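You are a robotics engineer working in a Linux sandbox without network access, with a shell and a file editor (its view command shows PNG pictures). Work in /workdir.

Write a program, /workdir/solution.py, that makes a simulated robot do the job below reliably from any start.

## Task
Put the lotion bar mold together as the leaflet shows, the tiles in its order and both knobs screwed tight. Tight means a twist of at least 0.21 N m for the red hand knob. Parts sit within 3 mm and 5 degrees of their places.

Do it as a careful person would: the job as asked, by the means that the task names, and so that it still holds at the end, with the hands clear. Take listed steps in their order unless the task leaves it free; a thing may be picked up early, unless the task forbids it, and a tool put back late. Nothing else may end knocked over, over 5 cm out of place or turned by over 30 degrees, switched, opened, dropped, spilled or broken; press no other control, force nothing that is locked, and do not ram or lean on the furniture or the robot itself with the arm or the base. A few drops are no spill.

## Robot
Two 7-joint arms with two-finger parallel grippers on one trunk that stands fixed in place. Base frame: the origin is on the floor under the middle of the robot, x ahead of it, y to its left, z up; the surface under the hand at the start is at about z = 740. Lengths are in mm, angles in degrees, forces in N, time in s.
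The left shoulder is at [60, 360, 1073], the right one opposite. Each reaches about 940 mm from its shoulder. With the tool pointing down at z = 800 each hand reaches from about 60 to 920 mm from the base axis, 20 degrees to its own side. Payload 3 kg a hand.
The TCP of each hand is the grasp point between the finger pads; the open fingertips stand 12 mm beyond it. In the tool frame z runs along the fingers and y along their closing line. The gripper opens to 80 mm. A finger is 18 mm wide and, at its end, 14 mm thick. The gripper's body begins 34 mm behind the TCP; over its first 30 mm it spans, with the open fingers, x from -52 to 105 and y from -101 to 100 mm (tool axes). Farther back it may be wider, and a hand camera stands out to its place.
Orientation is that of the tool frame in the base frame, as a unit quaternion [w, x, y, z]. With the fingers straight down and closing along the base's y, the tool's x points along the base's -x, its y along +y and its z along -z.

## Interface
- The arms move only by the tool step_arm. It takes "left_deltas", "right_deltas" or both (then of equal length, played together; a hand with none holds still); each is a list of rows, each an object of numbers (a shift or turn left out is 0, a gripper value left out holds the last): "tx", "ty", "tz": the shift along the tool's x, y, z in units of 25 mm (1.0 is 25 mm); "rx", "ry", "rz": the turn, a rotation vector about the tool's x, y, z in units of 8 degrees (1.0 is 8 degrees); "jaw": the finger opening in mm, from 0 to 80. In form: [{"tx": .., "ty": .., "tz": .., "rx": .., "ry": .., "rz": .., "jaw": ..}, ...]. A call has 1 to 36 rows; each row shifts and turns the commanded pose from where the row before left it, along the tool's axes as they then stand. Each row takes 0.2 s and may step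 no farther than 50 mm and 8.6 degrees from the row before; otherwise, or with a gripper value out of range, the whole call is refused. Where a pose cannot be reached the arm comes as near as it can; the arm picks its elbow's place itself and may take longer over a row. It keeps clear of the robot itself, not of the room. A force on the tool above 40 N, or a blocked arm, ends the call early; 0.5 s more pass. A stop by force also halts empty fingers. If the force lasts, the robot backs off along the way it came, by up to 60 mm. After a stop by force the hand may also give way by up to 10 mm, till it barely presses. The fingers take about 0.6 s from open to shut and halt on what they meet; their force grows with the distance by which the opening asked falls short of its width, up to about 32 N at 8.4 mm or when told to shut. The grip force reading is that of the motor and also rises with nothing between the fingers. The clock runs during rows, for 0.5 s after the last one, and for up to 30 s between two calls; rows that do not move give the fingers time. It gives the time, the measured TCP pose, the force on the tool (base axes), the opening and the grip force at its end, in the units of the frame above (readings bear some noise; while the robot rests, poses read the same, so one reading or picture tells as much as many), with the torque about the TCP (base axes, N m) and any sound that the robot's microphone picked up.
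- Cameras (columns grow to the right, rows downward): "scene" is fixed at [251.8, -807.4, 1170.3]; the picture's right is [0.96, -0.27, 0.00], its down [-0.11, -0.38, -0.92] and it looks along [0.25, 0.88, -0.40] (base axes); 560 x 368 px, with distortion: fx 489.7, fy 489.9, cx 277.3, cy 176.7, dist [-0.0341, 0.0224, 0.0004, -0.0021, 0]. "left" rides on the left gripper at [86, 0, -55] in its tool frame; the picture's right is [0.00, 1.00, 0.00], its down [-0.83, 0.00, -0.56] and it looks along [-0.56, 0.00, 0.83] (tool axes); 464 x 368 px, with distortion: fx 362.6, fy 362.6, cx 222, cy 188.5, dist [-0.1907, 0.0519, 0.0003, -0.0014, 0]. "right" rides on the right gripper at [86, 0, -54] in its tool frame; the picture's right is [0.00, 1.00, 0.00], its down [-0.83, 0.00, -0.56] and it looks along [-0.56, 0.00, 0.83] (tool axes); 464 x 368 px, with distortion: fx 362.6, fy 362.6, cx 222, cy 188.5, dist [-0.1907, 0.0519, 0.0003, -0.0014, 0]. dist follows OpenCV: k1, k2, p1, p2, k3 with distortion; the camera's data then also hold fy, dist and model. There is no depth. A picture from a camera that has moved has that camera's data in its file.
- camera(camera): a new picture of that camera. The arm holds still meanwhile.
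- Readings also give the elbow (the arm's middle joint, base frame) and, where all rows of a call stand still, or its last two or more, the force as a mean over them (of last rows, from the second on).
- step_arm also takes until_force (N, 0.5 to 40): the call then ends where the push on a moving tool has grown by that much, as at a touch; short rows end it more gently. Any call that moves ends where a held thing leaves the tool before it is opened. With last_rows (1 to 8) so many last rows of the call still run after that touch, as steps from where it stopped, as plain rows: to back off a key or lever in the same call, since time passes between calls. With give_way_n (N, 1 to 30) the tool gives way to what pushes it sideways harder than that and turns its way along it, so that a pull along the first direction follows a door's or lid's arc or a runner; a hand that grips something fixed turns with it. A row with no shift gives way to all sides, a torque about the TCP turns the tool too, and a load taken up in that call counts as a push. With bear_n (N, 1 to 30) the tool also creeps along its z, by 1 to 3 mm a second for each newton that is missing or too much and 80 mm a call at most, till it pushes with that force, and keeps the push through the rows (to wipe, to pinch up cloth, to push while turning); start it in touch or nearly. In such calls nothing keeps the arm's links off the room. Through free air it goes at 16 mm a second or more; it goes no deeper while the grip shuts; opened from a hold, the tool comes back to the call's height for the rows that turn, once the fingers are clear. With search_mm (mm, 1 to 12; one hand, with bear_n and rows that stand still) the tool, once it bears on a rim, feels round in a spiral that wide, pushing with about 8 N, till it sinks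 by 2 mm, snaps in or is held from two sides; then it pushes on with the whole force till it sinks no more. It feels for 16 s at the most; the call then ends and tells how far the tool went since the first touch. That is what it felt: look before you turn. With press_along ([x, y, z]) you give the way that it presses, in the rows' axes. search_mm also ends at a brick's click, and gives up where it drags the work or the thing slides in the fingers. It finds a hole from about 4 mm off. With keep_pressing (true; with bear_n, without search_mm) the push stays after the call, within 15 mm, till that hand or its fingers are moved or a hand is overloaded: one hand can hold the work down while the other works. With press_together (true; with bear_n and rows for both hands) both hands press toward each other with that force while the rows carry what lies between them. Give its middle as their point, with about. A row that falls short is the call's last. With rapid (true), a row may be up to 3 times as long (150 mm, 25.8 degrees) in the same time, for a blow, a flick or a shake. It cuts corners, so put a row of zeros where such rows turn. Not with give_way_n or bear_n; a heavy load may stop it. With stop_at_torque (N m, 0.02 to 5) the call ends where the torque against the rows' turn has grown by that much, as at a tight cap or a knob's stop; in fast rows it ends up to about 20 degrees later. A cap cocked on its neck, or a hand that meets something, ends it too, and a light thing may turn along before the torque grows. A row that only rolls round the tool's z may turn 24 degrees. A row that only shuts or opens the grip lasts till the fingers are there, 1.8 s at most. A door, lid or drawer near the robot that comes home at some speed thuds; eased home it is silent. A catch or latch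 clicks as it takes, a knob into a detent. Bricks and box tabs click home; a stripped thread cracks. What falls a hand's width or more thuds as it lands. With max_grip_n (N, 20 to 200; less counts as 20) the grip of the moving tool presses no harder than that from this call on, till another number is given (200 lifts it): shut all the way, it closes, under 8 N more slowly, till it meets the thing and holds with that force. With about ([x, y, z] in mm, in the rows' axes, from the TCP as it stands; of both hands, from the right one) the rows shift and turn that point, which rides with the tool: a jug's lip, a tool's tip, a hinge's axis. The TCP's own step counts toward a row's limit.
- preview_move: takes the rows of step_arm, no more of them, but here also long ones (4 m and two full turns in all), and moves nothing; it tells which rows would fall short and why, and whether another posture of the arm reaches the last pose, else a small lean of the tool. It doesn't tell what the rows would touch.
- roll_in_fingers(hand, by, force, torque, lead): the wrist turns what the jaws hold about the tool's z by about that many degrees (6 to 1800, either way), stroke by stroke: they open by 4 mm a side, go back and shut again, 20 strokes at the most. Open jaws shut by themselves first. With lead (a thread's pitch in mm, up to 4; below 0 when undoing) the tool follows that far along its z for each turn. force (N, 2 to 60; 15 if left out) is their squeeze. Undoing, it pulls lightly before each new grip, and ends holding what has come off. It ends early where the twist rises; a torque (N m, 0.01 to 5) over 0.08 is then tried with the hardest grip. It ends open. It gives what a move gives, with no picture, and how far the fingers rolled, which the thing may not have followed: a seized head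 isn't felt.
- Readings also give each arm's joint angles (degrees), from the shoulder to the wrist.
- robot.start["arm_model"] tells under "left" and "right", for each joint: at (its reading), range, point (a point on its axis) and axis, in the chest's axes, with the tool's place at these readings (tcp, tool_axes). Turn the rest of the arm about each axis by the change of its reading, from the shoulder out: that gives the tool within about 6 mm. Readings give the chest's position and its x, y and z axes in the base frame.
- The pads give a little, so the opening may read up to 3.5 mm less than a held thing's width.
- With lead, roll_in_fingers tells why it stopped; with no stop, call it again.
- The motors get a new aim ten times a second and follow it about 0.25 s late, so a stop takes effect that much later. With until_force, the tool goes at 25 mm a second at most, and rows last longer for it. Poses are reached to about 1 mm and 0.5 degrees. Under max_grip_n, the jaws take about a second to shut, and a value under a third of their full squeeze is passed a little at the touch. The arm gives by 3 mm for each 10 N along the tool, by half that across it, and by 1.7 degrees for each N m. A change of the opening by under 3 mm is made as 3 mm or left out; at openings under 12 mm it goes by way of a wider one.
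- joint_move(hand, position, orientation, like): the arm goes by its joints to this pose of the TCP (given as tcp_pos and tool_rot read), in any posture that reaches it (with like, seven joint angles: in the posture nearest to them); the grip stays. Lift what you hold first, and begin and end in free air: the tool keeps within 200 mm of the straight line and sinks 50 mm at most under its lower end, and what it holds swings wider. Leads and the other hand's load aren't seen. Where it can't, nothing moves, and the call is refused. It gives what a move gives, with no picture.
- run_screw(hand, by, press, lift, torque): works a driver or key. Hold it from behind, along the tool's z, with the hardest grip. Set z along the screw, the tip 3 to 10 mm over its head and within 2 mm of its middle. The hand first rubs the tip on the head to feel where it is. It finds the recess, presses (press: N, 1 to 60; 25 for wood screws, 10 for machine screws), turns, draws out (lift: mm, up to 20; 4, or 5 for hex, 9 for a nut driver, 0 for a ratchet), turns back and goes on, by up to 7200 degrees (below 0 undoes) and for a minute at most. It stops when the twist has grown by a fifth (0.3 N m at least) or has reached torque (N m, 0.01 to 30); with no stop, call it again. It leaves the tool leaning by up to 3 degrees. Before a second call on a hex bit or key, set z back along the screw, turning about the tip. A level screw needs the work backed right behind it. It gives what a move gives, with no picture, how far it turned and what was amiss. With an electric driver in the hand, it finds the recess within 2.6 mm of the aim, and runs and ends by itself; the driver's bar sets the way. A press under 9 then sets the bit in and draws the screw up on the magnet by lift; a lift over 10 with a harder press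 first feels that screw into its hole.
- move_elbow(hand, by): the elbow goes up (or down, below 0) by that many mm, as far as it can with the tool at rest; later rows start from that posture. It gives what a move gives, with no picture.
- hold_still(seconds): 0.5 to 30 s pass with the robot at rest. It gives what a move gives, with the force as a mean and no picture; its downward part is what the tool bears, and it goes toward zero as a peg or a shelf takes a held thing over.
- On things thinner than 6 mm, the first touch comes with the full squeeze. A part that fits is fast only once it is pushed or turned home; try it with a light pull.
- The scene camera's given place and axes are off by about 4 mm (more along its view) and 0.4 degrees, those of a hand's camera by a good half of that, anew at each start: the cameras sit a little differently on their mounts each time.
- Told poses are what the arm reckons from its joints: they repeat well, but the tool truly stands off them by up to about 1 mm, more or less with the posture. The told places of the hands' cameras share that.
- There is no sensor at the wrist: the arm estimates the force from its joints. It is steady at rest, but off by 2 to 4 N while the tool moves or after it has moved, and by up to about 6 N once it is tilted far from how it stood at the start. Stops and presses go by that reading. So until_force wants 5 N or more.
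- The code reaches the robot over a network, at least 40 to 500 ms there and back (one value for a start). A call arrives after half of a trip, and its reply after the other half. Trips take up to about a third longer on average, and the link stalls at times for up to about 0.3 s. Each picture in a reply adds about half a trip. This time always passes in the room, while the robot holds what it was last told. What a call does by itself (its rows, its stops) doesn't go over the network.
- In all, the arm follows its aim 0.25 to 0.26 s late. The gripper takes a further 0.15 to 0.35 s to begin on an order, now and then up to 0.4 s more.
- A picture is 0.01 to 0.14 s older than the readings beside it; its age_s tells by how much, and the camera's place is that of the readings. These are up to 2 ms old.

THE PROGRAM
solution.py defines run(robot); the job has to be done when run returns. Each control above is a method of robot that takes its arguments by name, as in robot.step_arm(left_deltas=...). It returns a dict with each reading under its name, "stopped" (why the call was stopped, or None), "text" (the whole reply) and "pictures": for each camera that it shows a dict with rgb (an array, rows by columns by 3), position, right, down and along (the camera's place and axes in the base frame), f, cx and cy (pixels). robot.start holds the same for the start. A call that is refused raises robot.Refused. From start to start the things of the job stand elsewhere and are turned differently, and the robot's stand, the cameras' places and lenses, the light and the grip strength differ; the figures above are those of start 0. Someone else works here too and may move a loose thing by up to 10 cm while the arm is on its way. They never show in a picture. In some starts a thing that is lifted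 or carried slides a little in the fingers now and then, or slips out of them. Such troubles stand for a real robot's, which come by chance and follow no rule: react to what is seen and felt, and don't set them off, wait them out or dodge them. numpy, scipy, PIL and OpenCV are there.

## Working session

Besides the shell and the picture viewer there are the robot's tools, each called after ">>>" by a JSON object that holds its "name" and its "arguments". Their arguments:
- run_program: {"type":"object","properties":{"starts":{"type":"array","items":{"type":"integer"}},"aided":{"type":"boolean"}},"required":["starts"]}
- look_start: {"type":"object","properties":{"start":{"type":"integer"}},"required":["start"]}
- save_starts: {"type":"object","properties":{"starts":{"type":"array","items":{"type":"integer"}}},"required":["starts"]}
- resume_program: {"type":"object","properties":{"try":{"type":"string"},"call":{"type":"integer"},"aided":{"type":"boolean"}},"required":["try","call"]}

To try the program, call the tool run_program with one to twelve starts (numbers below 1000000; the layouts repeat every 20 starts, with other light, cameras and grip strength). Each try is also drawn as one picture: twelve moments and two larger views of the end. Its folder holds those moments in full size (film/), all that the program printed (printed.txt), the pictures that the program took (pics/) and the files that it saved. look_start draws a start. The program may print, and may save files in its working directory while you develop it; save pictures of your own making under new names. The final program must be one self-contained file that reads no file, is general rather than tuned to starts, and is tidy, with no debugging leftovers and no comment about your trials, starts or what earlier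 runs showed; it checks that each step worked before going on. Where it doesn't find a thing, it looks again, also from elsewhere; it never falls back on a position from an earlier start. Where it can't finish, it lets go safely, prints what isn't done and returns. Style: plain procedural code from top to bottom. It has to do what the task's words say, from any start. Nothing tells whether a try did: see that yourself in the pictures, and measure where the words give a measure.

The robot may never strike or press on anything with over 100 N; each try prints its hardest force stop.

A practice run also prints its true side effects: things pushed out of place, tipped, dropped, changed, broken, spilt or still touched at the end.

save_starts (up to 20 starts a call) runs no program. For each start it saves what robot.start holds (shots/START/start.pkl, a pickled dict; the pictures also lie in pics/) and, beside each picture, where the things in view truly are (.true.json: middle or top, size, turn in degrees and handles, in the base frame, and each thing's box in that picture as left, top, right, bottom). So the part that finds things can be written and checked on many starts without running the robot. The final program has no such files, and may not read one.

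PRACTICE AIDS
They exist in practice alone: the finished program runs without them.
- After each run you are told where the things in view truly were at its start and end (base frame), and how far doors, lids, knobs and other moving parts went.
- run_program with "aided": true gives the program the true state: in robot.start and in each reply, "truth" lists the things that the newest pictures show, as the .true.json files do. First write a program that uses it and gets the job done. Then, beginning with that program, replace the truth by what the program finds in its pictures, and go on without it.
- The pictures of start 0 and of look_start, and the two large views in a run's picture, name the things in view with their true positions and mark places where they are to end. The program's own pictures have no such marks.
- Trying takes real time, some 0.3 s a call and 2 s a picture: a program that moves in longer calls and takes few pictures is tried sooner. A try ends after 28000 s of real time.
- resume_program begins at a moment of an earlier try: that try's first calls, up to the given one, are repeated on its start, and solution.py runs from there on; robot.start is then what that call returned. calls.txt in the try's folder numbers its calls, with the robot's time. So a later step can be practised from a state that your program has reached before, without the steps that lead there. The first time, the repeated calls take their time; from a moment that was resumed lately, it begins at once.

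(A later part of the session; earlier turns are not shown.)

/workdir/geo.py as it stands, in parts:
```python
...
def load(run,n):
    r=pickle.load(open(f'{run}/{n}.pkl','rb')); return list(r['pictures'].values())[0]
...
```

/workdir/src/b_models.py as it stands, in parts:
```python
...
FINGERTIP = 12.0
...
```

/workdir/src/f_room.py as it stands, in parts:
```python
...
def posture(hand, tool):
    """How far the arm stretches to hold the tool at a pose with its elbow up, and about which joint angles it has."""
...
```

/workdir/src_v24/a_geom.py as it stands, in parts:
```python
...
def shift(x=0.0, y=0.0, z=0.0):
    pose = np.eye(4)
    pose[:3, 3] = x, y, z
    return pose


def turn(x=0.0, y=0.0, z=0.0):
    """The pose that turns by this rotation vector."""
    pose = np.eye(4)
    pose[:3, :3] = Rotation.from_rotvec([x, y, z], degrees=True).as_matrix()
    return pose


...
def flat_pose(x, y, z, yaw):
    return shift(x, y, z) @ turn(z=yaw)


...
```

```bash
cd /workdir && cat lr.sh ev.py show.py dv.py; ./lr.sh 028_start68 395 575 . 230 | head -220
```

```text
#!/bin/bash
# usage: lr.sh RUNDIR FROMCALL TOCALL [grep pattern] [width]
awk -F'[][ ]' -v a=$2 -v b=$3 '$2>=a && $2<=b' runs/$1/log.txt | grep -v "fit [a-z]* \[[0-9]*, " | sed -E 's/elb \[[^]]*\] (q7 [-0-9.]*|q \[[^]]*\])//; s/ +/ /g' | grep -E "${4:-.}" | cut -c1-${5:-200}
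"""ev.py RUNDIR...: one line per mount, only those with something unusual (-a: all)"""
import sys,re
every='-a' in sys.argv
for run in [a for a in sys.argv[1:] if a[0]!='-']:
    print('==',run, open(run+'/printed.txt').read().strip()[-200:])
    cur=['start']; odd=False; press=''; out=[]
    def flush():
        if odd or every:
            s=' '.join(cur); print('  ',s if len(s)<700 else s[:700]+'...')
    for l in open(run+'/log.txt'):
        m=re.match(r'\[(\d+) (\d+)s\]\s+(.*)',l); 
        if not m: continue
        c,t,r=m.groups(); r=re.sub(' +',' ',r)
        if r.startswith('MOUNT'): flush(); cur=[f'[{c}]',r[6:]+':']; odd=False; picks=0
        elif r.startswith('CHOOSE'):
            m=re.search(r'(left|right) cost (\S+) grip <.*? l(\S+)> w(\S+) tilt (\S+)',r)
            cur.append(f"plan({m[1][0]} c{m[2]} t{180-float(m[3]):.0f} w{m[4]}{'' if m[5]=='None' else ' REGRIP'})" if m else 'NOPLAN'); odd|=not m or m[5]!='None'
        elif r.startswith('look'): view=r.split()[1]
        elif r.startswith('PICK') and 'held' not in r: cur.append(f"PICK-{r.split()[2]}@{c}v{view}"); odd=True
        elif r.startswith('PUSH_HOME'): x=float(r.split('-> ')[1].split()[0]); cur.append(f'push{x:.0f}'); odd|=abs(x)>2.5 and 'knob' not in cur[1]
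        elif r.startswith('LINE_UP') and 'None' in r.split('->')[1]: cur.append(f'LOST@{c}v{view}'); odd=True
        elif r.startswith('PRESS_DOWN'): cur.append(f'PRESSDOWN@{c}'); odd=True
        elif r.startswith('SET_DOWN'): cur.append(f'setdown@{c}')
        elif r.startswith('SITS') and 'False' in r: cur.append(f'NOTSIT@{c}v{view}'); odd=True
        elif r.startswith(('INSPECT','MEASURE_MOLD')) and 'False' in r: cur.append(f'{r.split()[0]}-no@{c}v{view}'); odd=True
        elif r.startswith('FOUND'): cur.append(f'survey@{c}v{view}({r.count(";")+1})'); odd|=cur[0]!='start' or r.count(';')!=15
        elif r.startswith('TURN_KNOB'): cur.append('T' if 'True' in r else 't'); odd=True
        elif r.startswith('EVENT'): cur.append(r[6:40]+f'@{c}v{view}'); odd|='bear' not in r
        elif r.startswith('REPLY'):
            m=re.search(r'hardest press.*?(\d+ N)()',r)
            if m and m[0]!=press: press=m[0]; cur.append(f'PRESS({m[1]},{m[2]})@{c}'); odd=True
            r=re.sub(r'hardest press.*?so far: \d+ N','',r); r=re.sub(r'^REPLY \w+ \{.*?\}','',r); r=re.sub(r'fingers rolled.*','',r).strip(' |/')
            if 'since the first touch' in r: r=''
            r=re.sub(r'stopped in row (\d+).*the held thing left the tool.*',r'SLIP\1',r)
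            if r and 'by as much' not in r and 'stops so far' not in r[:14]:
                r=re.sub(r'hand out of reach.*?\(row \d+: (.*?)( \(1 is|;).*',r'REACH \1',r)[:70]
                if not cur[-1].startswith('{'+r): cur.append('{'+r+'}@'+c)
                odd=True
    flush()
from dv import *
run=sys.argv[1]; cols=int(sys.argv[2]); sc=float(sys.argv[3]); ims=[]
for a in sys.argv[4:]:
    r=run
    if ':' in a: r,a=a.split(':'); r=glob.glob(f'runs/*_start{r}')[-1] if not r.startswith('runs') else r
    im=draw(vv(r,int(a)),[],sc); cv2.putText(im,f'{r[-8:]} {a}',(150,18),0,0.55,(0,255,255),2); ims.append(im)
sheet(ims,'tmp/a.png',cols)
import glob,pickle,json,sys,time
for f in sorted(glob.glob('/workdir/src/[a-z]_*.py')): exec(compile(open(f).read(),f,'exec'))
np.set_printoptions(suppress=True,linewidth=200,precision=2)
def lv(run,n,mount=None):
    r=pickle.load(open(f'{run}/{n}.pkl','rb')); h,p=list(r['pictures'].items())[0]
    return make_view(p,r['read'][h+'_width'] if 'read' in r else 80,MOUNT if mount is None else mount)
def draw(view,items,scale=2,others=(),rot=True):
    im=cv2.resize(view['rgb'].astype(np.uint8)[:,:,::-1],None,fx=scale,fy=scale,interpolation=cv2.INTER_CUBIC)
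    for i,(form,pose) in enumerate(items):
        pr=edge_probes(view,form,pose,[o for j,o in enumerate(items) if j!=i]+list(others),3)
        if not len(pr['points']): continue
        off,w=nearest_edges(pr,1.5)
        for p,o,ww in zip(pr['pixels'],off,w):
            q=(p+0.5)*scale-0.5
            cv2.circle(im,(int(q[0]*16),int(q[1]*16)),14,(0,255,0) if abs(o)<0.8 and ww>0.2 else (0,0,255),-1,cv2.LINE_AA,4)
    return cv2.rotate(im,cv2.ROTATE_180) if rot else im
def sheet(ims,out,cols):
    ims=list(ims)
    while len(ims)%cols: ims.append(ims[0]*0)
    cv2.imwrite(out,np.vstack([np.hstack(ims[i:i+cols]) for i in range(0,len(ims),cols)]))
def vv(run,n,mount=None):
    r=pickle.load(open(f'{run}/v{n:03d}.pkl','rb'))
    v=make_view(r['picture'],r['opening'],r['mount'] if mount is None else mount,1.0 if r.get('gain') is None else r['gain']); v['hand']=r['hand']; v['truth']=r.get('truth'); v['n']=n
    return v
def survey_views(run):
    out=[]
    for ns in ((0,1,2,3),(4,5,6,7)):
        raw=[vv(run,n) for n in ns]; m=camera_mount(raw); g=white_balance(raw)
        for n in ns:
            r=pickle.load(open(f'{run}/v{n:03d}.pkl','rb')); v=make_view(r['picture'],r['opening'],m,g); v['gain']=g; out.append(v)
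    return out
def truth(s):
    T={}
    for f in glob.glob(f'/workdir/shots/{s%20}/pics/*.true.json'):
        d=json.load(open(f))
        for t in (d if isinstance(d,list) else d['things']):
            if t['centre'] not in [u['centre'] for u in T.get(t['name'],[])]: T.setdefault(t['name'],[]).append(t)
    return T
def srun(s): return f'/workdir/runs/{"008" if s<30 else "009"}_start{s}'
def fits(run):
    f=open(run+'/fits.pkl','rb'); out=[]
    while True:
        try: out.append(pickle.load(f))
        except EOFError: return out
def form_of(k): return SHAPES[k]
def state(run,call): return pickle.load(open(f'{run}/state{call:04d}.pkl','rb'))[1]
[395 0s] MOUNT divider pale
[396 703s] move r [531.1 54.7 960. ] miss [ 0.06 -0.68 -0.14 -0.25 0.19 -0.09] F [ 0.4 -1.8 -0.4] w 80.0 {'rest': 0} 
[397 706s] swing r [ 400. -380. 1060.] miss [-0.43 0.32 -0.04 0. 0. -0.23] q [ -3 -37 0 155 0 62 -3]
[398 708s] move r [ 400. -380. 1060.] miss [ 0.47 -0.18 -0.04 -0. 0. 0.34] F [ 1.1 -0.1 0.6] w 80.0 {} 
[399 710s] swing l [ 380.2 244.4 1110. ] miss [-0.15 0.08 -0.1 -0.15 0.13 -0.17] q [ 20 -19 0 131 -2 96 -4]
[400 711s] move l [ 380.2 244.4 1110. ] miss [ 0.15 0.28 -0.3 0.12 -0.07 0.12] F [1.2 0.8 0.4] w 80.0 {} 
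[401 711s] look 0
[402 714s] swing l [ 480.2 374.4 1110. ] miss [ 0.05 0.08 -0.2 0.12 -0.07 0.12] q [ 3 -7 0 119 -10 94 -20]
[403 715s] move l [ 480.2 374.4 1110. ] miss [ 0.05 0.08 -0.2 0.12 -0.07 0.12] F [0.4 0.4 1.2] w 80.0 {} 
[404 715s] look 1
[405 718s] swing l [ 480.2 114.4 1110. ] miss [-0.45 0.58 0.2 0.01 -0.27 -0.11] q [ 28 6 1 103 2 99 4]
[406 720s] move l [ 480.2 114.4 1110. ] miss [ 0.35 -0.22 0.3 -0.1 0.24 -0.05] F [0.5 0. 1.4] w 80.0 {} 
[407 720s] look 2
[408 722s] swing l [ 510.2 84.4 1060. ] miss [-0.05 0.68 -0.1 0.19 0. 0.16] q [ 29 0 2 119 0 66 6]
[409 723s] move l [ 510.2 84.4 1060. ] miss [-0.25 -0.22 -0.1 -0.32 -0.11 -0.29] F [-1.3 0.8 -0.5] w 80.0 {} 
[410 723s] look 3
[411 726s] swing l [ 510.2 334.4 1060. ] miss [ 0.75 -0.42 0.5 -0.19 -0.15 0.06] q [ 4 -13 0 134 -2 64 -20]
[412 728s] move l [ 510.2 334.4 1060. ] miss [-0.25 0.58 -1. 0.29 0.45 0.05] F [0. 0.2 1.2] w 80.0 {} 
[413 728s] look 4
[414 730s] swing l [ 400. 380. 1060.] miss [-0.06 0.06 0.3 0. -0.23 0. ] q [ -2 -37 -1 155 -1 62 -3]
[415 732s] move l [ 400. 380. 1060.] miss [ 0.04 -0.04 -0.7 0. 0.46 -0.11] F [ 0. -0.2 1.3] w 80.0 {} 
[416 734s] swing r [ 380.2 -155.6 1110. ] miss [-0.22 0.55 -0.14 0.01 -0.27 -0.11] q [ 21 -20 1 133 20 87 42]
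[417 735s] move r [ 380.2 -155.6 1110. ] miss [ 0.38 -0.55 0.16 0.03 0.32 -0.08] F [ 1.1 -1.9 0.3] w 80.0 {} 
[418 735s] look 5
[419 737s] swing r [ 480.2 -285.6 1110. ] miss [ 0.18 -0.55 0.56 -0.04 -0.15 0.03] q [ 4 -7 0 119 13 93 26]
[420 739s] move r [ 480.2 -285.6 1110. ] miss [-0.02 0.75 -0.54 -0.04 -0.15 0.03] F [ 1.3 -1.6 0.2] w 80.0 {} 
[421 739s] look 6
[422 741s] swing r [ 480.2 -25.6 1110. ] miss [-0.52 1.25 0.46 -0.21 0.15 0.08] q [ 31 6 -1 104 23 87 50]
[423 742s] move r [ 480.2 -25.6 1110. ] miss [ 0.08 -0.75 -0.64 -0.02 0.1 -0.09] F [ 0.7 -1.6 0.1] w 80.0 {} 
[424 742s] look 7
[425 744s] swing r [ 510.2 4.4 1060. ] miss [ 0.08 0.75 -0.04 0.06 -0.08 0.17] q [ 36 7 2 110 5 64 61]
[426 746s] move r [ 510.2 4.4 1060. ] miss [ 0.08 -0.25 0.16 0.06 -0.08 0.17] F [ 0.5 -2.3 0.9] w 80.0 {} 
[427 746s] look 8
[428 748s] swing r [ 510.2 -245.6 1060. ] miss [ 1.08 1.65 -0.04 -0.05 -0.06 0.17] q [ 14 -11 0 132 3 63 37]
[429 751s] move r [ 510.2 -245.6 1060. ] miss [-0.92 -1.75 -0.04 0.03 -0.2 0.05] F [ 1.1 -0.2 -0.6] w 80.0 {} 
[430 751s] look 9
[430 751s] FOUND dark frame [624 90 763]; pale divider [ 446 -119 763]; red knob [405 264 750]; red knob [367 321 746]
[430 751s] CHOOSE -> PLAN pale divider <[ 446.4 -119.3 763.4] h87.6 l89.6> right cost 4.3 grip <[-40. 9.7 19. ] h180.0 l90.0> w38.0 tilt None seat None (0.1s)
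[431 767s] swing r [ 463.7 -157.5 960. ] miss [-0.23 0.43 -0.24 0.02 0.03 0.08] q [ 25 -4 5 140 -12 50 -50]
[432 768s] move r [ 463.7 -157.5 850.6] miss [ 0.37 -0.37 0.09 0.02 0.01 -0.08] F [ 0.2 -1.4 1.4] w 80.0 {} 
[433 768s] look 10
[433 768s] fit divider [10] [-0.43 -0.81 -0.19 0.08 0.33 -0.21] 0.85
[434 771s] move r [ 463.9 -157.7 850.6] miss [ 0.18 -0.29 0.24 0.01 0.01 -0.04] F [ 0.2 -1.4 1.3] w 49.0 {'jaw': 49.0, 'rest': 0} 
[435 772s] move r [ 463.6 -157.9 801.9] miss [-0.27 -0.67 0.31 -0.18 -0.17 0.02] F [ 0.2 -1.6 0.2] w 49.0 {'pace': 15, 'rest': 2} 
[436 772s] look 11
[437 775s] move r [ 463.8 -157.7 780.1] miss [ 0.27 -0.02 0.12 -0.04 -0.12 0.11] F [ 0.2 -1.9 1.4] w 49.0 {'pace': 5, 'until_force': 10} 
[438 777s] move r [ 463.9 -157.7 780.2] miss [ 0.13 -0.01 0.16 -0.02 -0.06 0.05] F [ 0.3 -1.8 1.4] w 36.4 {'jaw': 0, 'rest': 2} 
[439 779s] move r [ 464. -157.7 805.3] miss [-0.43 -0.11 -0.92 -0.01 -0.03 0.03] F [ 0.3 -1.1 -0.4] w 36.4 {'pace': 8} 
[439 779s] PICK -> held (0.2s)
[440 780s] move r [ 463.8 -157.7 960. ] miss [ 0.38 -0.05 0.16 -0.01 -0.02 0.01] F [ 0.6 -1. -0.6] w 36.4 {'rest': 0} 
[441 780s] EVENT REFUSED joint_move it_found_no_way_there;_nothing_moved
[441 780s] swing r [ 513.5 -24. 1019. ] miss [ -49.28 -133.8 -58.84 -59.94 74.97 -62.99] q [ 28 -4 2 140 -13 50 -50]
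[442 784s] swing r [ 480. 0. 1000.] miss [-0.03 0.12 0.06 -0.23 -0.23 0.46] q [ 34 6 7 123 -1 52 41]
[442 784s] FREE_SPOT right 0.00 -> <[360. -90. 761.8] h180.0 l180.0> (0.9s)
[443 787s] move r [360. -90. 781.8] miss [-1.49 1.52 0.14 0.34 0.34 -0.57] F [ 0.4 -1.6 0.8] w 36.4 {} 
[444 787s] look 12
[444 787s] fit divider [12] [ 0.19 0.2 0.02 0. -0. -0. ] 0.62
[444 787s] fit divider [12] [ 0.05 0.36 0.03 -0. -0. -0.01] 0.58
[444 787s] fit divider [12] [ 0.2 0.17 0.02 0. -0. -0.12] 0.59
[445 790s] move r [360. -90. 760.6] miss [-1.39 1.72 2.74 -0.11 -0.11 -0.11] F [ 0.8 -1.7 0.5] w 36.4 {'pace': 4, 'until_force': 7} NOT
[446 792s] move r [358.6 -88.3 763.4] miss [0. 0. 0. 0. 0. 0.] F [ 0.7 -1.8 0.6] w 50.4 {'jaw': 50.0, 'rest': 2} 
[447 793s] move r [358.5 -88.2 798.4] miss [-0.13 -0.07 0.4 -0. -0.11 0. ] F [ 0.6 -1. 0.3] w 50.4 {'pace': 12} 
[447 793s] SET_DOWN right 38.00 -> None (1.0s)
[447 793s] HAND_OVER -> lost (1.0s)
[448 795s] move r [358.4 -88.2 960. ] miss [ 0.53 -0.24 0.16 -0. -0.06 0. ] F [-0.4 -1.3 -0.7] w 50.4 {'rest': 0} 
[449 797s] swing r [ 400. -380. 1060.] miss [-0.23 -0.38 0.66 -0.11 -0.23 -0.11] q [ -3 -37 0 155 0 62 -3]
[450 799s] move r [ 400. -380. 1060.] miss [ 0.37 0.52 -0.84 0.34 0.46 -0.11] F [ 0.6 -0.6 -0.2] w 50.4 {} 
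[451 801s] swing l [ 469.7 270.4 1110. ] miss [-0.24 0.14 0.3 -0.13 -0.29 -0.09] q [ 5 -8 1 120 12 93 24]
[452 802s] move l [ 469.7 270.4 1110. ] miss [-0.04 0.14 0.2 -0.2 0.29 0.02] F [0.1 1.8 0. ] w 80.0 {} 
[453 802s] look 13
[454 804s] swing l [ 569.7 400.4 1110. ] miss [ 0.46 -0.96 0.3 -0.23 0.29 -0.09] q [ -7 10 0 97 6 100 12]
[455 806s] move l [ 569.7 400.4 1110. ] miss [-0.24 0.54 -0.2 0.38 -0.31 0.03] F [ 0.9 0.6 -0.4] w 80.0 {} 
[456 806s] look 14
[457 808s] swing l [ 569.7 140.4 1110. ] miss [-0.54 -0.56 -0.4 -0.03 -0.05 -0.01] q [16 14 1 93 16 96 35]
[458 810s] move l [ 569.7 140.4 1110. ] miss [-0.34 -0.06 0. -0.03 -0.05 -0.01] F [0.8 0. 0.3] w 80.0 {} 
[459 810s] look 15
[460 812s] swing l [ 599.7 110.4 1060. ] miss [-0.84 0.24 0.2 0.04 0.13 -0.02] q [ 22 11 2 106 3 68 42]
[461 813s] move l [ 599.7 110.4 1060. ] miss [ 0.46 -0.46 0.2 0.06 0.01 -0.01] F [-0.8 0.8 0.4] w 80.0 {} 
[462 813s] look 16
[463 815s] swing l [ 599.7 360.4 1060. ] miss [-0.34 0.74 -0.2 0.06 0.01 -0.01] q [ 8 2 -8 117 2 66 18]
[464 817s] move l [ 599.7 360.4 1060. ] miss [ 0.36 -1.16 0.1 0.06 0.01 -0.01] F [-0.3 0.9 1.1] w 80.0 {} 
[465 817s] look 17
[466 819s] swing l [ 400. 380. 1060.] miss [-0.36 -0.24 0.6 0.11 0.11 0. ] q [ -3 -37 0 155 0 62 -3]
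[467 821s] move l [ 400. 380. 1060.] miss [ 0.14 -0.34 -0.7 0.11 0.11 -0.11] F [ 0.2 -0.8 0.6] w 80.0 {} 
[468 823s] swing r [ 469.7 -129.6 1110. ] miss [-0.01 0.7 -0.14 -0.14 -0.07 0.01] q [ 23 3 5 106 3 98 8]
[469 825s] move r [ 469.7 -129.6 1110. ] miss [-0.21 -0.9 -0.14 -0.01 -0.16 -0.01] F [ 1. -2.1 1.6] w 50.4 {} 
[470 826s] move r [ 469.6 -130. 1109.9] miss [-0.11 -0.45 -0.07 -0.01 -0.08 -0. ] F [ 1.1 -2. 1.6] w 80.0 {'jaw': 80.0} 
[471 826s] look 18
[472 828s] swing r [ 569.7 -259.6 1110. ] miss [-0.01 -1.6 -0.74 0.08 -0.03 -0.04] q [ 14 12 -2 95 -3 101 -7]
[473 830s] move r [ 569.7 -259.6 1110. ] miss [-0.11 1.3 0.26 -0.03 -0.05 -0.01] F [ 0.6 -1.7 1.5] w 80.0 {} 
[474 830s] look 19
[475 833s] swing r [ 569.7 0.4 1110. ] miss [ 0.79 -1.3 -0.14 0.14 0.1 -0.18] q [ 32 36 1 59 6 112 14]
[476 835s] move r [ 569.7 0.4 1110. ] miss [-0.31 0.6 0.26 -0.25 0.06 0.17] F [ 0.5 -1.7 0.2] w 80.0 {} 
[477 835s] look 20
[478 837s] swing r [ 599.7 30.4 1060. ] miss [-0.41 0.4 0.26 0. 0.35 0.1 ] q [36 25 0 85 2 76 15]
[479 838s] move r [ 599.7 30.4 1060. ] miss [-0.01 -1. 0.06 -0.01 -0.23 0.11] F [-0.1 -2. 1. ] w 80.0 {} 
[480 838s] look 21
[481 842s] swing r [ 599.7 -219.6 1060. ] miss [ 0.59 1.2 -0.14 -0.01 -0.23 0.11] q [ 16 5 -1 113 0 67 -5]
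[482 844s] move r [ 599.7 -219.6 1060. ] miss [-0.21 -1.1 0.06 0.02 0.24 0.1 ] F [ 0.8 -0.9 0.7] w 80.0 {} 
[483 844s] look 22
[483 844s] FOUND dark frame [624 90 763]; pale divider [399 -70 754]; red knob [367 320 747]; red knob [404 265 748]
[483 844s] SEARCH_FOR pale divider <[398.9 -69.4 753.8] h-0.1 l89.9> -> None (12.9s)
[483 844s] CHOOSE -> PLAN pale divider <[399.1 -70.3 754.1] h0.3 l85.8> left cost 5.3 grip <[-40. 9.7 19. ] h180.0 l90.0> w38.0 tilt None seat None (0.1s)
[484 859s] swing r [ 400. -380. 1060.] miss [ 0.07 -0.18 -0.14 0.11 -0.11 0.34] q [ -3 -37 0 155 0 62 -4]
[485 860s] move r [ 400. -380. 1060.] miss [ 0.17 -0.08 -0.14 0.11 -0.11 -0.11] F [ 0.9 -0.9 0.2] w 80.0 {} 
[486 863s] swing l [359.4 -88.8 960. ] miss [ 0.12 -0.04 0.2 0.27 -0.3 -0.24] q [ 55 6 1 130 4 42 53]
[487 865s] move l [359.4 -88.8 850. ] miss [-1.08 -0.54 0.1 -0.3 0.29 0.31] F [-0.1 0.2 1. ] w 80.0 {} 
[488 865s] look 23
[488 865s] fit divider [23] [-0.78 -1.5 -1.23 0.18 -0.24 0.15] 0.68
[489 867s] move l [358.9 -89.1 850.1] miss [-0.54 -0.07 0.15 -0.15 0.15 0.16] F [-0.1 0.2 1. ] w 49.0 {'jaw': 49.0, 'rest': 0} 
[490 869s] move l [358.5 -86. 786. ] miss [-0.25 -0.61 -0.36 -0.02 -0.02 -0.02] F [-0.4 0.2 0. ] w 49.0 {'pace': 15, 'rest': 2} 
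[491 869s] look 24
[492 872s] move l [358.9 -87.7 762.9] miss [-0.19 0.33 1.9 0.21 0.09 0.2 ] F [-2.8 1.3 5.4] w 49.0 {'pace': 5, 'until_force': 10} 
[493 873s] move l [358.8 -87.5 763.9] miss [ 0.91 1.16 2.55 0.11 -0.18 0.11] F [-0.3 7.2 11.4] w 0.0 {'jaw': 0, 'rest': 2} 
[494 876s] move l [359.3 -86.9 765.1] miss [ 0.55 0.78 1.58 0.05 -0.21 0.06] F [0.4 1.3 0.5] w 44.3 {'jaw': 44.0, 'rest': 2} 
[495 878s] move l [359.9 -84.3 800.8] miss [-0.46 -1.49 -3.04 -0.09 0.36 0.01] F [ 0.7 0.8 -0.2] w 44.3 {'pace': 12} 
[495 878s] PICK -> lost (0.2s)
[496 880s] move l [359.7 -85.1 960. ] miss [ 0.37 0.65 -1.2 0.07 0.18 0.01] F [0.2 0.2 0.8] w 44.3 {'rest': 0} 
[497 882s] swing l [ 421.3 190.8 1110. ] miss [-0.15 0.49 0.5 -0.25 0.03 0.05] q [ 21 -10 0 122 8 95 15]
[498 883s] move l [ 421.3 190.8 1110. ] miss [-0.25 -0.81 -0.7 -0.02 0.16 -0.01] F [0.4 1.5 0.6] w 44.3 {} 
[499 885s] move l [ 421.2 190.4 1109.7] miss [-0.02 -0.2 -0.25 0.35 0.06 0.02] F [0.5 1. 0.6] w 80.0 {'jaw': 80.0} 
[500 885s] look 25
[501 888s] swing l [ 521.3 320.8 1110. ] miss [-0.25 -0.81 -0.1 0.34 0.14 0.02] q [ 13 2 -8 108 0 98 0]
[502 890s] move l [ 521.3 320.8 1110. ] miss [ 0.75 1.19 -0.1 -0.25 0.03 0.05] F [ 0.2 -0.2 0.7] w 80.0 {} 
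[503 890s] look 26
[504 892s] swing l [ 521.3 60.8 1110. ] miss [-0.15 2.09 0.1 0.12 0.15 0.08] q [ 25 16 4 90 10 100 24]
[505 894s] move l [ 521.3 60.8 1110. ] miss [-0.05 -1.11 -0.5 0.12 0.15 0.08] F [1. 0.9 1.1] w 80.0 {} 
[506 894s] look 27
[507 897s] swing l [ 551.3 30.8 1060. ] miss [ 0.05 -0.11 -0.3 -0.07 0.17 -0.11] q [ 29 11 5 106 2 68 28]
[508 898s] move l [ 551.3 30.8 1060. ] miss [ 0.05 0.19 -0.1 -0.07 0.17 -0.11] F [0.1 1. 0.9] w 80.0 {} 
[509 898s] look 28
[510 901s] swing l [ 551.3 280.8 1060. ] miss [-0.15 -1.01 0.4 -0.08 0.05 -0.23] q [ 15 -5 -6 125 0 65 5]
[511 903s] move l [ 551.3 280.8 1060. ] miss [ 0.45 0.89 0. -0.18 0.06 0.23] F [ 0.4 -0.4 1.3] w 80.0 {} 
[512 903s] look 29
[513 905s] swing l [ 400. 380. 1060.] miss [-0.36 -0.14 0. 0.11 -0.11 -0.11] q [ -3 -37 0 155 0 62 -3]
[514 907s] move l [ 400. 380. 1060.] miss [-0.26 -0.24 -0.4 0.23 0. -0.23] F [ 0.7 -0.4 0.4] w 80.0 {} 
[515 909s] swing r [ 421.3 -209.2 1110. ] miss [-0.21 0.46 -0.14 0.02 -0.21 -0.26] q [ 17 -12 1 124 10 94 20]
[516 910s] move r [ 421.3 -209.2 1110. ] miss [-0.21 0.16 -0.14 0.07 0.38 0.33] F [ 1.1 -1.8 0.9] w 80.0 {} 
[517 910s] look 30
[518 912s] swing r [ 521.3 -339.2 1110. ] miss [-0.01 -0.24 0.06 -0.11 0.05 -0.34] q [ 9 2 -8 108 3 98 6]
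[519 913s] move r [ 521.3 -339.2 1110. ] miss [-0.01 -0.14 -0.04 -0.08 0.02 0.25] F [ 0.9 -0.7 -0.6] w 80.0 {} 
[520 913s] look 31
[521 916s] swing r [ 521.3 -79.2 1110. ] miss [-0.31 0.86 -0.14 -0.19 0.16 0.27] q [26 13 0 94 14 98 29]
[522 917s] move r [ 521.3 -79.2 1110. ] miss [-0.21 -0.94 -0.04 0.01 0.16 -0.37] F [ 1.3 -1.4 0.8] w 80.0 {} 
[523 917s] look 32
[524 919s] swing r [ 551.3 -49.2 1060. ] miss [-0.31 0.36 -0.24 -0.08 0.05 -0.11] q [ 30 9 2 108 3 67 35]
[525 920s] move r [ 551.3 -49.2 1060. ] miss [-0.11 0.16 -0.34 -0.08 0.05 -0.11] F [ 0.3 -1.8 0.8] w 80.0 {} 
[526 920s] look 33
[527 923s] swing r [ 551.3 -299.2 1060. ] miss [-0.21 -0.54 -0.14 0.03 -0.07 -0.12] q [ 7 -6 0 126 1 65 11]
[528 924s] move r [ 551.3 -299.2 1060. ] miss [ 0.19 0.46 -0.04 -0.08 0.05 -0.11] F [-1.4 -1.4 0.2] w 80.0 {} 
[529 924s] look 34
[529 924s] FOUND dark frame [624 90 762]; pale divider [399 -72 754]; red knob [367 321 747]; red knob [404 264 746]
[529 924s] SEARCH_FOR pale divider <[398.8 -69.3 751.5] h0.0 l86.2> -> None (13.5s)
[529 924s] CHOOSE -> PLAN pale divider <[399. -72.4 753.9] h7.6 l87.8> left cost 5.4 grip <[-40. 9.7 19. ] h180.0 l90.0> w38.0 tilt None seat None (0.1s)
[530 940s] swing r [ 400. -380. 1060.] miss [-0.13 0.22 0.16 -0.11 0.11 -0.23] q [ -3 -37 0 155 0 62 -3]
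[531 941s] move r [ 400. -380. 1060.] miss [-0.13 0.42 0.16 -0.11 -0.34 0.34] F [ 0.7 -1. 0.5] w 80.0 {} 
[532 944s] swing l [361.9 -96.2 960. ] miss [-0.43 -0.35 -0.4 0.1 -0.18 0.04] q [ 55 7 2 128 1 43 63]
[533 946s] move l [361.9 -96.2 850. ] miss [-0.23 -0.05 -0.1 0.07 0.27 0.03] F [-0.4 0.5 -0.1] w 80.0 {} 
[534 946s] look 35
[534 946s] fit divider [35] [-0.63 -1.64 -0.62 0.18 0.03 0.03] 0.72
[535 948s] move l [361.8 -96.2 850. ] miss [-0.12 -0.13 0.15 -0.08 0.13 0.01] F [-0.4 0.5 -0.1] w 49.0 {'jaw': 49.0, 'rest': 0} 
[536 950s] move l [361.1 -95. 784.7] miss [ 0.77 0.04 0.61 -0.23 0.26 0. ] F [-0.4 0.4 1.1] w 49.0 {'pace': 15, 'rest': 2} 
[537 950s] look 36
[538 952s] move l [361.6 -95.5 761.9] miss [-0.29 -0.22 1.04 0.03 -0.02 0.14] F [-0.9 0.3 2. ] w 49.0 {'pace': 5, 'until_force': 10} 
[539 955s] move l [361.5 -95.6 762.4] miss [-0.15 -0.41 0.22 0.24 0.12 -0.27] F [-0.5 1.1 3.5] w 36.6 {'jaw': 0, 'rest': 2} 
[540 957s] move l [361.4 -95.8 787.5] miss [-0.17 0.6 -0.49 0. 0.05 -0.14] F [ 0.3 0.3 -1.2] w 36.6 {'pace': 8} 
[540 957s] PICK -> held (0.2s)
[541 958s] move l [361.3 -95.5 960. ] miss [-0.49 1.1 -0.1 -0.22 -0.1 -0.07] F [ 0.3 0.5 -0.7] w 36.5 {'rest': 0} 
[542 963s] swing l [ 440. 9.7 1019. ] miss [-0.16 0.16 0.5 0.32 -0.08 0.08] q [ 25 3 -2 146 110 78 -61]
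[543 966s] swing r [ 488.1 -0.9 1152.5] miss [ 0.22 0.02 0.54 0.04 0.1 -0.03] q [ 32 17 2 83 16 105 34]
[544 967s] swing r [ 488.1 -0.9 1102.5] miss [ 0.22 -0.08 0.24 0.15 0.1 -0.06] q [32 17 2 90 16 98 33]
[545 969s] move r [ 488.1 -0.9 1102.5] miss [ 0.12 -0.18 -0.56 0.15 0.1 -0.06] F [ 1.1 -2. 1.5] w 80.0 {} 
[546 969s] look 37
[546 969s] fit divider [37] [ 0. -0.8 0.01 0. -0. -0.04] 0.78
[547 970s] move r [ 488.2 -1. 1102.2] miss [ 0.06 0.01 -0.28 -0.29 0.05 -0.05] F [ 1.4 -1.7 1.3] w 15.5 {'jaw': 15.0, 'rest': 0} 
[548 972s] move r [ 488.2 -1.8 1054.5] miss [-0.08 0.15 -0.16 -0.21 0.1 -0.05] F [ 0.4 -2.6 1. ] w 15.5 {'pace': 15, 'rest': 2} 
[549 972s] look 38
[550 975s] move r [ 488.2 -1.8 1032.5] miss [ 0.22 -0.08 0.21 -0.21 0.1 -0.09] F [ 1.3 -1.8 2.1] w 15.5 {'pace': 5, 'until_force': 10} 
[551 977s] move r [ 488.3 -1.8 1032.6] miss [ 0.11 0.16 0.01 0.28 -0.31 0.09] F [ 1.2 -0.7 2. ] w 4.0 {'jaw': 0, 'rest': 2} 
[552 979s] move l [ 439.8 9.9 1019.5] miss [ 0.2 -0.5 -0.4 -0.49 -0. 0.16] F [ 0.2 0.4 -1.9] w 48.5 {'jaw': 48.5, 'rest': 2} 
[553 981s] move l [ 439.7 89.6 1019.4] miss [-0.17 -1.05 -0.61 -0.24 -0. 0.08] F [-0.1 1. -2.1] w 48.5 {'pace': 12} 
[554 983s] move r [ 488.3 -1.8 1057.7] miss [-0.04 -0.32 0. -0.05 -0.16 0.21] F [ 1.6 -2.4 -0.6] w 4.0 {'pace': 8} 
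[554 983s] PICK -> held (0.2s)
[555 986s] swing l [ 400. 380. 1060.] miss [-0.36 0.16 0.2 -0.11 0. 0.11] q [ -3 -37 0 155 0 62 -3]
[556 988s] move l [ 400. 380. 1060.] miss [ 0.84 0.06 -0.1 -0.11 0. 0.11] F [0. 0.3 0.3] w 48.5 {} 
[557 990s] move r [515.8 27.7 876. ] miss [-0.75 0.4 -0.24 0.29 -0.18 0.03] F [ 1.1 -1.5 0.7] w 4.0 {} 
[558 990s] look 39
[559 992s] move r [515.8 27.7 852. ] miss [ 0.15 -0.3 0.26 -0.32 -0.07 -0.04] F [ 0.9 -1.8 1.3] w 4.0 {'pace': 6, 'until_force': 15} 
[560 992s] look 40
[560 992s] fit mold [40] [ 0.01 0.33 -0.18 -0.02 0.04 -0.12] 0.66
[560 992s] fit mold [40] [ 0.01 0.37 -0.2 -0.01 0.04 -0.13] 0.63
[560 992s] LINE_UP right <[60. 0. 20.] h90.0 l0.0> 4 -> <[516. 27.8 802.8] h179.8 l150.0> (0.7s)
[561 994s] move r [516. 27.8 843.8] miss [-0.08 -0.44 -0.31 0.14 -0.09 0.2 ] F [ 1.3 -1.2 0.9] w 4.0 {'pace': 5} 
[562 997s] move r [516. 27.8 800.8] miss [ 0.52 0.16 20.49 0.14 -0.09 0.2 ] F [ 0.8 -1.9 1.4] w 4.0 {'pace': 3, 'until_force': 8, 'rest': 0} NOT
[563 1000s] EVENT bear(1,0,-1)
[564 1004s] REPLY step_arm {'bear_n': 10, 'press_along': [-0.5019415128011944, -0.005271961677355145, 0.8648854977087549], 'search_mm': 3} stopped in row 8 (right hand): it sank and bears again, or is held from two sides; the comm
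[564 1004s] EVENT search(2,0,-20)
[564 1004s] PUSH_HOME right <[516. 27.8 802.8] h179.8 l150.0> divider -> -1.81 (0.0s)
[565 1006s] move r [518.8 28.2 801. ] miss [ 0. 0.1 -0.1 0. 0. 0. ] F [ 0.5 -1.9 2.3] w 10.0 {'jaw': 10.0, 'rest': 2} 
[566 1007s] move r [535.2 28.4 831.8] miss [-0.04 0.03 -0.15 0. 0. 0. ] F [ 0.7 -2.1 0.2] w 10.0 {'pace': 12} 
[567 1012s] move r [500.8 1.8 919.5] miss [ 0.13 -0.14 -0.01 -0.11 -0.23 -0.21] F [-0.3 -1.4 1.7] w 10.0 {} 
[568 1014s] move r [500.9 1.7 919.5] miss [ 0.07 0.03 -0. -0.06 -0.12 -0.1 ] F [-0.4 -1.4 1.7] w 80.0 {'jaw': 80.0} 
[569 1014s] look 41
[570 1017s] move r [531.1 14.3 919.5] miss [-0.31 0.04 0.19 0.05 -0.25 0.2 ] F [ 0.3 -1.4 0.2] w 80.0 {} 
[571 1017s] look 42
[571 1017s] MISFIT [ ] pale divider <[507.4 27.8 770.9] h0.3 l0.1> <[60. 0. 20.] h90.0 l0.0> -> <[ 0.4 0.1 -0.4] h0.3 l0.2> (1.8s)
[571 1017s] SITS pale divider <[507.4 27.8 770.9] h0.3 l0.1> <[60. 0. 20.] h90.0 l0.0> <[ 0.4 0.1 -0.4] h0.3 l0.2> -> True (0.0s)
[571 1017s] SEE_HOME pale divider <[507.4 27.8 770.9] h0.3 l0.1> <[60. 0. 20.] h90.0 l0.0> -> seated (2.2s)
[571 1017s] INSERT -> seated (3.0s)
[571 1017s] HAND_OVER -> seated (3.2s)
[571 1017s] MOUNT frame dark
[571 1017s] CHOOSE -> PLAN dark frame <[624.2 90. 762.3] h90.0 l0.4> left cost 2.0 grip <[36. 33. 13.7] h-0.0 l180.0> w12 tilt None seat <[ 0. 0. 58.] h180.0 l0.0> (0.1s)
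[572 1021s] move r [530.9 14.3 960. ] miss [ 0.44 -0.88 -0.54 0.03 0.35 -0.01] F [-0.1 -1.5 0.1] w 80.0 {'rest': 0} 
[573 1024s] swing r [ 400. -380. 1060.] miss [ 0.17 -0.28 0.36 0.11 0.11 -0.23] q [ -4 -37 0 155 0 62 -3]
[574 1026s] move r [ 400. -380. 1060.] miss [ 0.17 -0.48 0.06 0.11 0.11 0.34] F [ 0.4 -0.3 0.4] w 80.0 {} 
[575 1028s] swing l [591.3 126.1 960. ] miss [-0.37 -0.59 -0.2 -0.08 -0.19 -0.13] q [ 22 13 2 119 0 48 -66]
```

```bash
cd /workdir && cat x_hands.py; cat > tmp/h1.py <<'E'
from dv import *
import pickle
st=pickle.load(open('shots/0/start.pkl','rb'))
for j in st['arm_model']['left']['joints'] if 'joints' in st['arm_model']['left'] else [st['arm_model']['left']]: print(j)
height,thickness=38,4
for x,z in ((480,1000),(600,1000),(700,1000),(760,1000)):
  for face in (1,-1):
    for hd in ((0,22,45,60,75,90) if face==1 else (180,200,225)):
        grip = shift(40, face * (FINGERTIP - thickness / 2 - 0.3), height / 2) @ turn(x=90 * face)
        take = shift(-8, 0, height - 6) @ turn(y=-30) @ turn(x=180)
        up=flat_pose(x,0,z,hd)
        a=posture('left',up@grip); b=posture('right',up@take); c=posture('right',shift(z=120)@up@take)
        print(x,face,hd,'giver',round(a[0]),a[1].round(),'taker',round(b[0]),b[1].round(),round(c[0]))
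E
python tmp/h1.py 2>&1 || (cp tmp/h1.py h1.py; python h1.py)
```

```text
def run(robot):
    job = {"arms": [new_arm(robot, hand) for hand in SIDE], "things": [], "rounds": 0}
    L, R = job["arms"]; rb = L["robot"]
    def jm(arm, goal, **k):
        x, y, z, w = Rotation.from_matrix(goal[:3, :3]).as_quat().tolist()
        try:
            take_reading(arm, rb._r.joint_move(hand=arm["hand"], position=(goal[:3, 3] - arm["offset"]).tolist(), orientation=[w, x, y, z], **k))
            arm["aim"] = arm["pose"]; return str(np.round(arm["joints"]).astype(int))
        except rb.Refused as e: return "refused"
    park(job, L); park(job, R)
    for cam, x in ((0, 440), (180, 520)):
        G = tool_pose(x, -10, 1019) @ turn(x=-90) @ turn(z=cam)
        for S in (tool_pose(464, -157, 960, 90), tool_pose(464, -157, 1020, 0), tool_pose(400, -380, 1060), tool_pose(450, -200, 1060)):
            for like in (None, posture("right", G)[1].tolist(), [0, 12, 23, 138, 107, 75, -62 + cam]):
                swing(R, S)
                log("TRY", cam, S[:3, 3], like and np.round(like), jm(R, G, **({"like": like} if like else {})))
                if R["pose"][2, 2] > -0.5: log("   back", jm(R, tool_pose(400, -380, 1060), like=posture("right", tool_pose(400, -380, 1060))[1].tolist()))
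{'at': [19.92, 6.63, 4.63, 118.43, -0.64, 55.04, 24.95], 'range': [[-164.0, 164.0], [-99.0, 99.0], [-164.0, 164.0], [6.0, 174.0], [-164.0, 164.0], [-33.0, 179.0], [-209.0, 119.0]], 'point': [[60.0, 360.0, 0.0], [60.0, 360.0, 0.0], [94.3, 347.6, 313.9], [168.8, 313.5, 304.4], [497.4, 162.1, 151.5], [497.4, 162.1, 151.5], [577.1, 125.1, 44.3]], 'axis': [[0.0, 0.0, -1.0], [0.3407, 0.9402, 0.0], [-0.1086, 0.0394, -0.9933], [0.4149, 0.9098, -0.0093], [-0.7427, 0.3446, 0.5742], [0.4208, 0.9072, -0.0002], [0.0013, -0.0004, 1.0]], 'slides': [False, False, False, False, False, False, False], 'tcp': [577.0, 125.1, -55.7], 'tool_axes': [[-1.0, -0.0012, 0.0013], [-0.0012, 1.0, 0.0004], [-0.0013, 0.0004, -1.0]]}
480 1 0 giver 435 [ 19.  13.   0. 133. 106.  79. 124.] taker 418 [  44.   -5.    0.  136.  -40.   32. -105.] 460
480 1 22 giver 378 [ 25.   4.   0. 144. 132.  67. 114.] taker 390 [  40.   -6.    0.  142.  -28.   18. -137.] 433
480 1 45 giver 344 [ 33.  -2.   0. 151. 166.  59.  97.] taker 378 [  41.   -6.    0.  144.    8.   13. -191.] 424
480 1 60 giver 333 [  39.   -4.    0.  153. -169.   59.   84.] taker 391 [  41.   -6.    0.  142.   29.   18. -224.] 434
480 1 75 giver 332 [  46.   -3.    0.  153. -144.   64.   72.] taker 410 [ 39.  -5.   0. 138.  39.  28. 112.] 451
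480 1 90 giver 348 [  54.    0.    0.  150. -122.   73.   64.] taker 432 [ 36.  -3.   0. 134.  41.  38.  96.] 474
480 -1 180 giver 366 [ 23.   3.   0. 146. 110.  78. -60.] taker 590 [34. 19.  0. 97. 16. 89. 30.] 635
480 -1 200 giver 334 [ 33.  -2.   0. 152. 138.  66. -70.] taker 609 [37. 22.  0. 92.  8. 95. 16.] 654
480 -1 225 giver 337 [ 45.  -3.   0. 152. 180.  59. -90.] taker 616 [41. 24.  0. 89. -2. 97. -3.] 661
600 1 0 giver 540 [ 15.  28.   0. 110. 101.  80. 132.] taker 498 [  36.   10.    0.  120.  -35.   30. -117.] 533
600 1 22 giver 482 [ 20.  19.   0. 123. 124.  66. 121.] taker 475 [  33.    8.    0.  125.  -17.   18. -154.] 512
600 1 45 giver 445 [ 26.  13.   0. 131. 156.  56. 104.] taker 475 [  34.    8.    0.  125.   17.   18. -206.] 512
600 1 60 giver 432 [  30.   10.    0.  134. -180.   54.   90.] taker 489 [ 33.   9.   0. 122.  31.  26. 128.] 524
600 1 75 giver 425 [  35.   10.    0.  135. -155.   57.   76.] taker 508 [ 31.  11.   0. 117.  37.  36. 109.] 543
600 1 90 giver 430 [  41.   11.    0.  134. -133.   65.   65.] taker 531 [ 28.  13.   0. 112.  37.  46.  94.] 567
600 -1 180 giver 470 [ 18.  18.   0. 126. 104.  80. -53.] taker 689 [ 29.  42.   0.  61.  14. 104.  29.] 728
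600 -1 200 giver 432 [ 25.  12.   0. 134. 129.  66. -63.] taker 705 [ 31.  47.   0.  50.   6. 112.  12.] 745
600 -1 225 giver 428 [ 35.  10.   0. 135. 167.  55. -82.] taker 706 [ 36.  48.   0.  50.  -5. 112. -10.] 746
700 1 0 giver 627 [  13.   43.    0.   86.   98.   80. -218.] taker 573 [  31.   23.    0.  102.  -28.   33. -128.] 604
700 1 22 giver 569 [ 17.  32.   0. 103. 119.  63. 130.] taker 556 [  29.   21.    0.  106.   -9.   23. -165.] 588
700 1 45 giver 533 [ 22.  25.   0. 112. 149.  51. 111.] taker 561 [  29.   22.    0.  105.   18.   26. -211.] 592
700 1 60 giver 520 [ 25.  23.   0. 115. 174.  47.  94.] taker 575 [ 27.  23.   0. 101.  29.  34. 126.] 606
700 1 75 giver 511 [  29.   21.    0.  117. -161.   50.   77.] taker 594 [ 25.  25.   0.  96.  33.  44. 109.] 625
700 1 90 giver 509 [  34.   22.    0.  117. -138.   57.   64.] taker 618 [24. 29.  0. 89. 34. 55. 95.] 650
700 -1 180 giver 558 [ 15.  31.   0. 106. 101.  80. -46.] taker 775 [ 25.  62.   0.  27.  14. 118.  28.] 811
700 -1 200 giver 517 [ 21.  24.   0. 115. 123.  64. -56.] taker 789 [ 28.  62.   0.  27.   5. 121.   9.] 825
700 -1 225 giver 510 [ 29.  21.   0. 117. 159.  50. -76.] taker 786 [ 32.  62.   0.  27.  -8. 120. -15.] 822
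760 1 0 giver 679 [  12.   55.    0.   66.   96.   80. -210.] taker 621 [  29.   32.    0.   88.  -24.   36. -134.] 651
760 1 22 giver 621 [  16.   41.    0.   88.  115.   62. -224.] taker 607 [  27.   30.    0.   92.   -6.   28. -170.] 637
760 1 45 giver 586 [ 21.  33.   0.  98. 145.  47. 116.] taker 614 [  26.   31.    0.   90.   18.   32. -212.] 643
760 1 60 giver 574 [ 23.  31.   0. 101. 170.  42.  98.] taker 627 [ 25.  33.   0.  86.  27.  40. 127.] 656
760 1 75 giver 564 [  26.   29.    0.  104. -164.   44.   78.] taker 647 [ 23.  36.   0.  79.  31.  50. 111.] 676
760 1 90 giver 559 [  30.   29.    0.  105. -140.   52.   62.] taker 671 [21. 40.  0. 70. 32. 62. 98.] 701
760 -1 180 giver 610 [ 14.  40.   0.  91.  99.  80. -40.] taker 829 [ 23.  63.   0.  27.  13. 118.  27.] 862
760 -1 200 giver 568 [ 19.  32.   0. 103. 119.  63. -51.] taker 841 [ 26.  63.   0.  27.   4. 120.   7.] 875
760 -1 225 giver 561 [ 27.  29.   0. 105. 154.  47. -72.] taker 837 [ 30.  63.   0.  27.  -9. 119. -17.] 870
```

```bash
cd /workdir && rm -f h1.py; for r in runs/0{12,13,14,15,16,17,18,19,20,21,22,23,24}_start*; do [ -f $r/log.txt ] && grep -B6 -A1 "left the tool" $r/log.txt | grep -E "left the tool|move|MOUNT" | sed -E 's/elb.*//; s/ +/ /g; s/REPLY step_arm//; s/\(.*hand\): the held thing left the tool.*/SLIP/' | cut -c1-130 | tail -4 | sed "s|^|${r:5} |"; done
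```

```text
012_start10 [111 166s] move l [630. 379.9 754.5] miss [ 0.61 -0.25 0.57 -0.09 0.07 0.05] F [-0.8 -0.1 0.1] w 64.6 
012_start10 [112 168s] move l [630.3 379.8 754.8] miss [ 0.3 -0.12 0.39 -0.05 0.03 0.03] F [-0.8 0. 0. ] w 53.6 
012_start10 [113 169s]  {} stopped in row 5 SLIP
012_start10 [113 169s] move l [630.4 379.7 780. ] miss [-0.75 0.44 -0.11 -0.09 -0.07 0.01] F [-1.2 -0.9 0.1] w 43.7 
012_start5 [242 439s] move r [592.1 27.6 778.7] miss [-0.15 -0.29 0.22 -0.03 -0. -0.15] F [-2.5 -0.6 1.6] w 11.3 
012_start5 [243 440s] move r [592. 27.4 803.8] miss [-0.08 -0.15 -0.89 -0.02 -0. -0.08] F [-1.3 -0.1 0.3] w 11.3 
012_start5 [244 442s]  {} stopped in row 4 SLIP
012_start5 [244 442s] move r [478.5 24.6 858.8] miss [83.32 1.98 19.07 -0.16 0.06 -0.27] F [-0.2 -1. 1.5] w 0.0 
020_start42 [195 378s] move r [ 457.4 -139.2 780. ] miss [-0.05 0. 0.04 0.01 -0.17 0.17] F [-0.1 -0.2 0.3] w 18.7 
020_start42 [196 380s] move r [ 457.3 -139.2 780. ] miss [-0.13 0. 0.02 0.01 -0.08 0.08] F [-0.1 -0.1 0.2] w 7.9 
020_start42 [197 381s]  {} stopped in row 5 SLIP
020_start42 [197 381s] move r [ 457.3 -139.2 805. ] miss [-0.36 0. -0.59 0. -0.04 0.04] F [ 1. -0.6 -1. ] w 0.0 
023_start49 [301 475s] move r [ 632.8 -208.1 778.5] miss [ 0.04 -0.16 -0.16 -0.16 -0.16 -0.17] F [-0.1 -0.5 1.7] w 8.1 
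023_start49 [302 477s] move r [ 632.8 -208.2 803.4] miss [ 0.12 0.32 -0.18 -0.08 -0.08 -0.08] F [-1.1 -0.3 -1.1] w 6.9 
023_start49 [303 478s]  {} stopped in row 4 SLIP
023_start49 [303 478s] move r [525.4 118. 848.5] miss [ 93.83 -283.96 16.64 -0.19 -0.17 77.78] F [-0.3 -0.3 1.3] w 0.0 
023_start50 [228 400s] move r [ 469.5 -248.7 779.9] miss [-0.24 0.59 0.51 -0.07 0.08 0.11] F [0.6 1.6 0.7] w 19.1 
023_start50 [229 402s] move r [ 469.4 -248.4 780.2] miss [ 0.18 0.29 0.46 -0.12 -0.04 -0.43] F [2. 2.3 1.4] w 7.9 
023_start50 [230 404s]  {} stopped in row 5 SLIP
023_start50 [230 404s] move r [ 469.5 -248.2 805.4] miss [-0.71 -0.15 -0.37 0.02 0.06 -0.38] F [1. 0.9 0. ] w 0.0 
023_start53 [363 685s] move r [ 441.9 -257.5 779. ] miss [ 0.11 -0.14 0.14 -0.08 0.01 0.04] F [-0.1 1.4 2.7] w 3.8 
023_start53 [364 687s] move r [ 441.9 -257.6 804.1] miss [-0.44 -0.17 -1.03 -0.12 0.08 -0.06] F [ 0.1 -1.4 -0.8] w 3.8 
023_start53 [365 689s]  {} stopped in row 8 SLIP
023_start53 [365 689s] move r [503.2 -74. 849.1] miss [ -38.74 -112.96 42.57 0.01 0.19 55.24] F [-0.1 -2. -1.2] w 0.0 
024_start68 [331 593s] move r [ 448.8 -154.9 779.4] miss [-0.03 -0.16 0.03 0. -0.01 0.35] F [ 0.4 -0.9 1.3] w 4.0 
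024_start68 [332 594s] move r [ 448.8 -155. 804.4] miss [ 0.18 0.12 -0.28 0. -0. 0.17] F [ 0. -0.3 -0.2] w 4.0 
024_start68 [333 597s]  {} stopped in row 8 SLIP
024_start68 [333 597s] move r [507.4 68. 872.3] miss [ -37.22 -143.05 17.72 0.12 0.15 57.56] F [-0.5 -2. 0.5] w 0.0 
024_start71 [245 489s] move r [ 413.3 -278.3 780.3] miss [ 0.16 -0.33 -0.08 -0.16 0.08 0.14] F [ 1.5 -1.6 1.6] w 8.2 
024_start71 [246 491s] move r [ 413.4 -278.4 805.2] miss [-0.12 -0.06 -0.34 -0.08 0.2 0.07] F [ 0.4 -0.7 0.1] w 8.2 
024_start71 [247 492s]  {} stopped in row 4 SLIP
024_start71 [247 492s] move r [ 531.6 -150.2 873.4] miss [-113.01 -122.82 16.61 0.34 0.27 85.74] F [ 0.9 -2.4 0.1] w 0.0 
024_start78 [305 597s] move r [ 541.2 -230.6 779.4] miss [ 0.28 0.41 0.04 -0.08 0.08 -0.01] F [ 0. 1.3 -0.3] w 14.5 
024_start78 [306 599s] move r [ 541.3 -230.4 779.5] miss [ 0.04 0.11 -0.08 0.45 0.2 -0.01] F [-0.4 1. -0.8] w 3.9 
024_start78 [307 601s]  {} stopped in row 5 SLIP
024_start78 [307 601s] move r [ 541.4 -230.3 804.4] miss [-0.28 -0.15 -0.44 0.22 0.1 -0. ] F [ 0.1 0.7 -1.7] w 0.0 
024_start79 [120 189s] move l [659.2 196.3 764.3] miss [-0.58 0.15 -0.23 -0.06 -0.01 0.04] F [0.9 1.5 1.3] w 53.6 
024_start79 [121 191s] move l [658.9 196.4 789.2] miss [ 0.11 0.48 -0.12 -0.03 -0.01 0.02] F [-1.4 -1.6 -0.7] w 53.6 
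024_start79 [122 193s]  {} stopped in row 6 SLIP
024_start79 [122 193s] move l [567.6 -43.9 823.9] miss [ 61.76 160.23 52.19 0.28 0.42 -39.64] F [-1.1 0.8 0.3] w 0.0 
```

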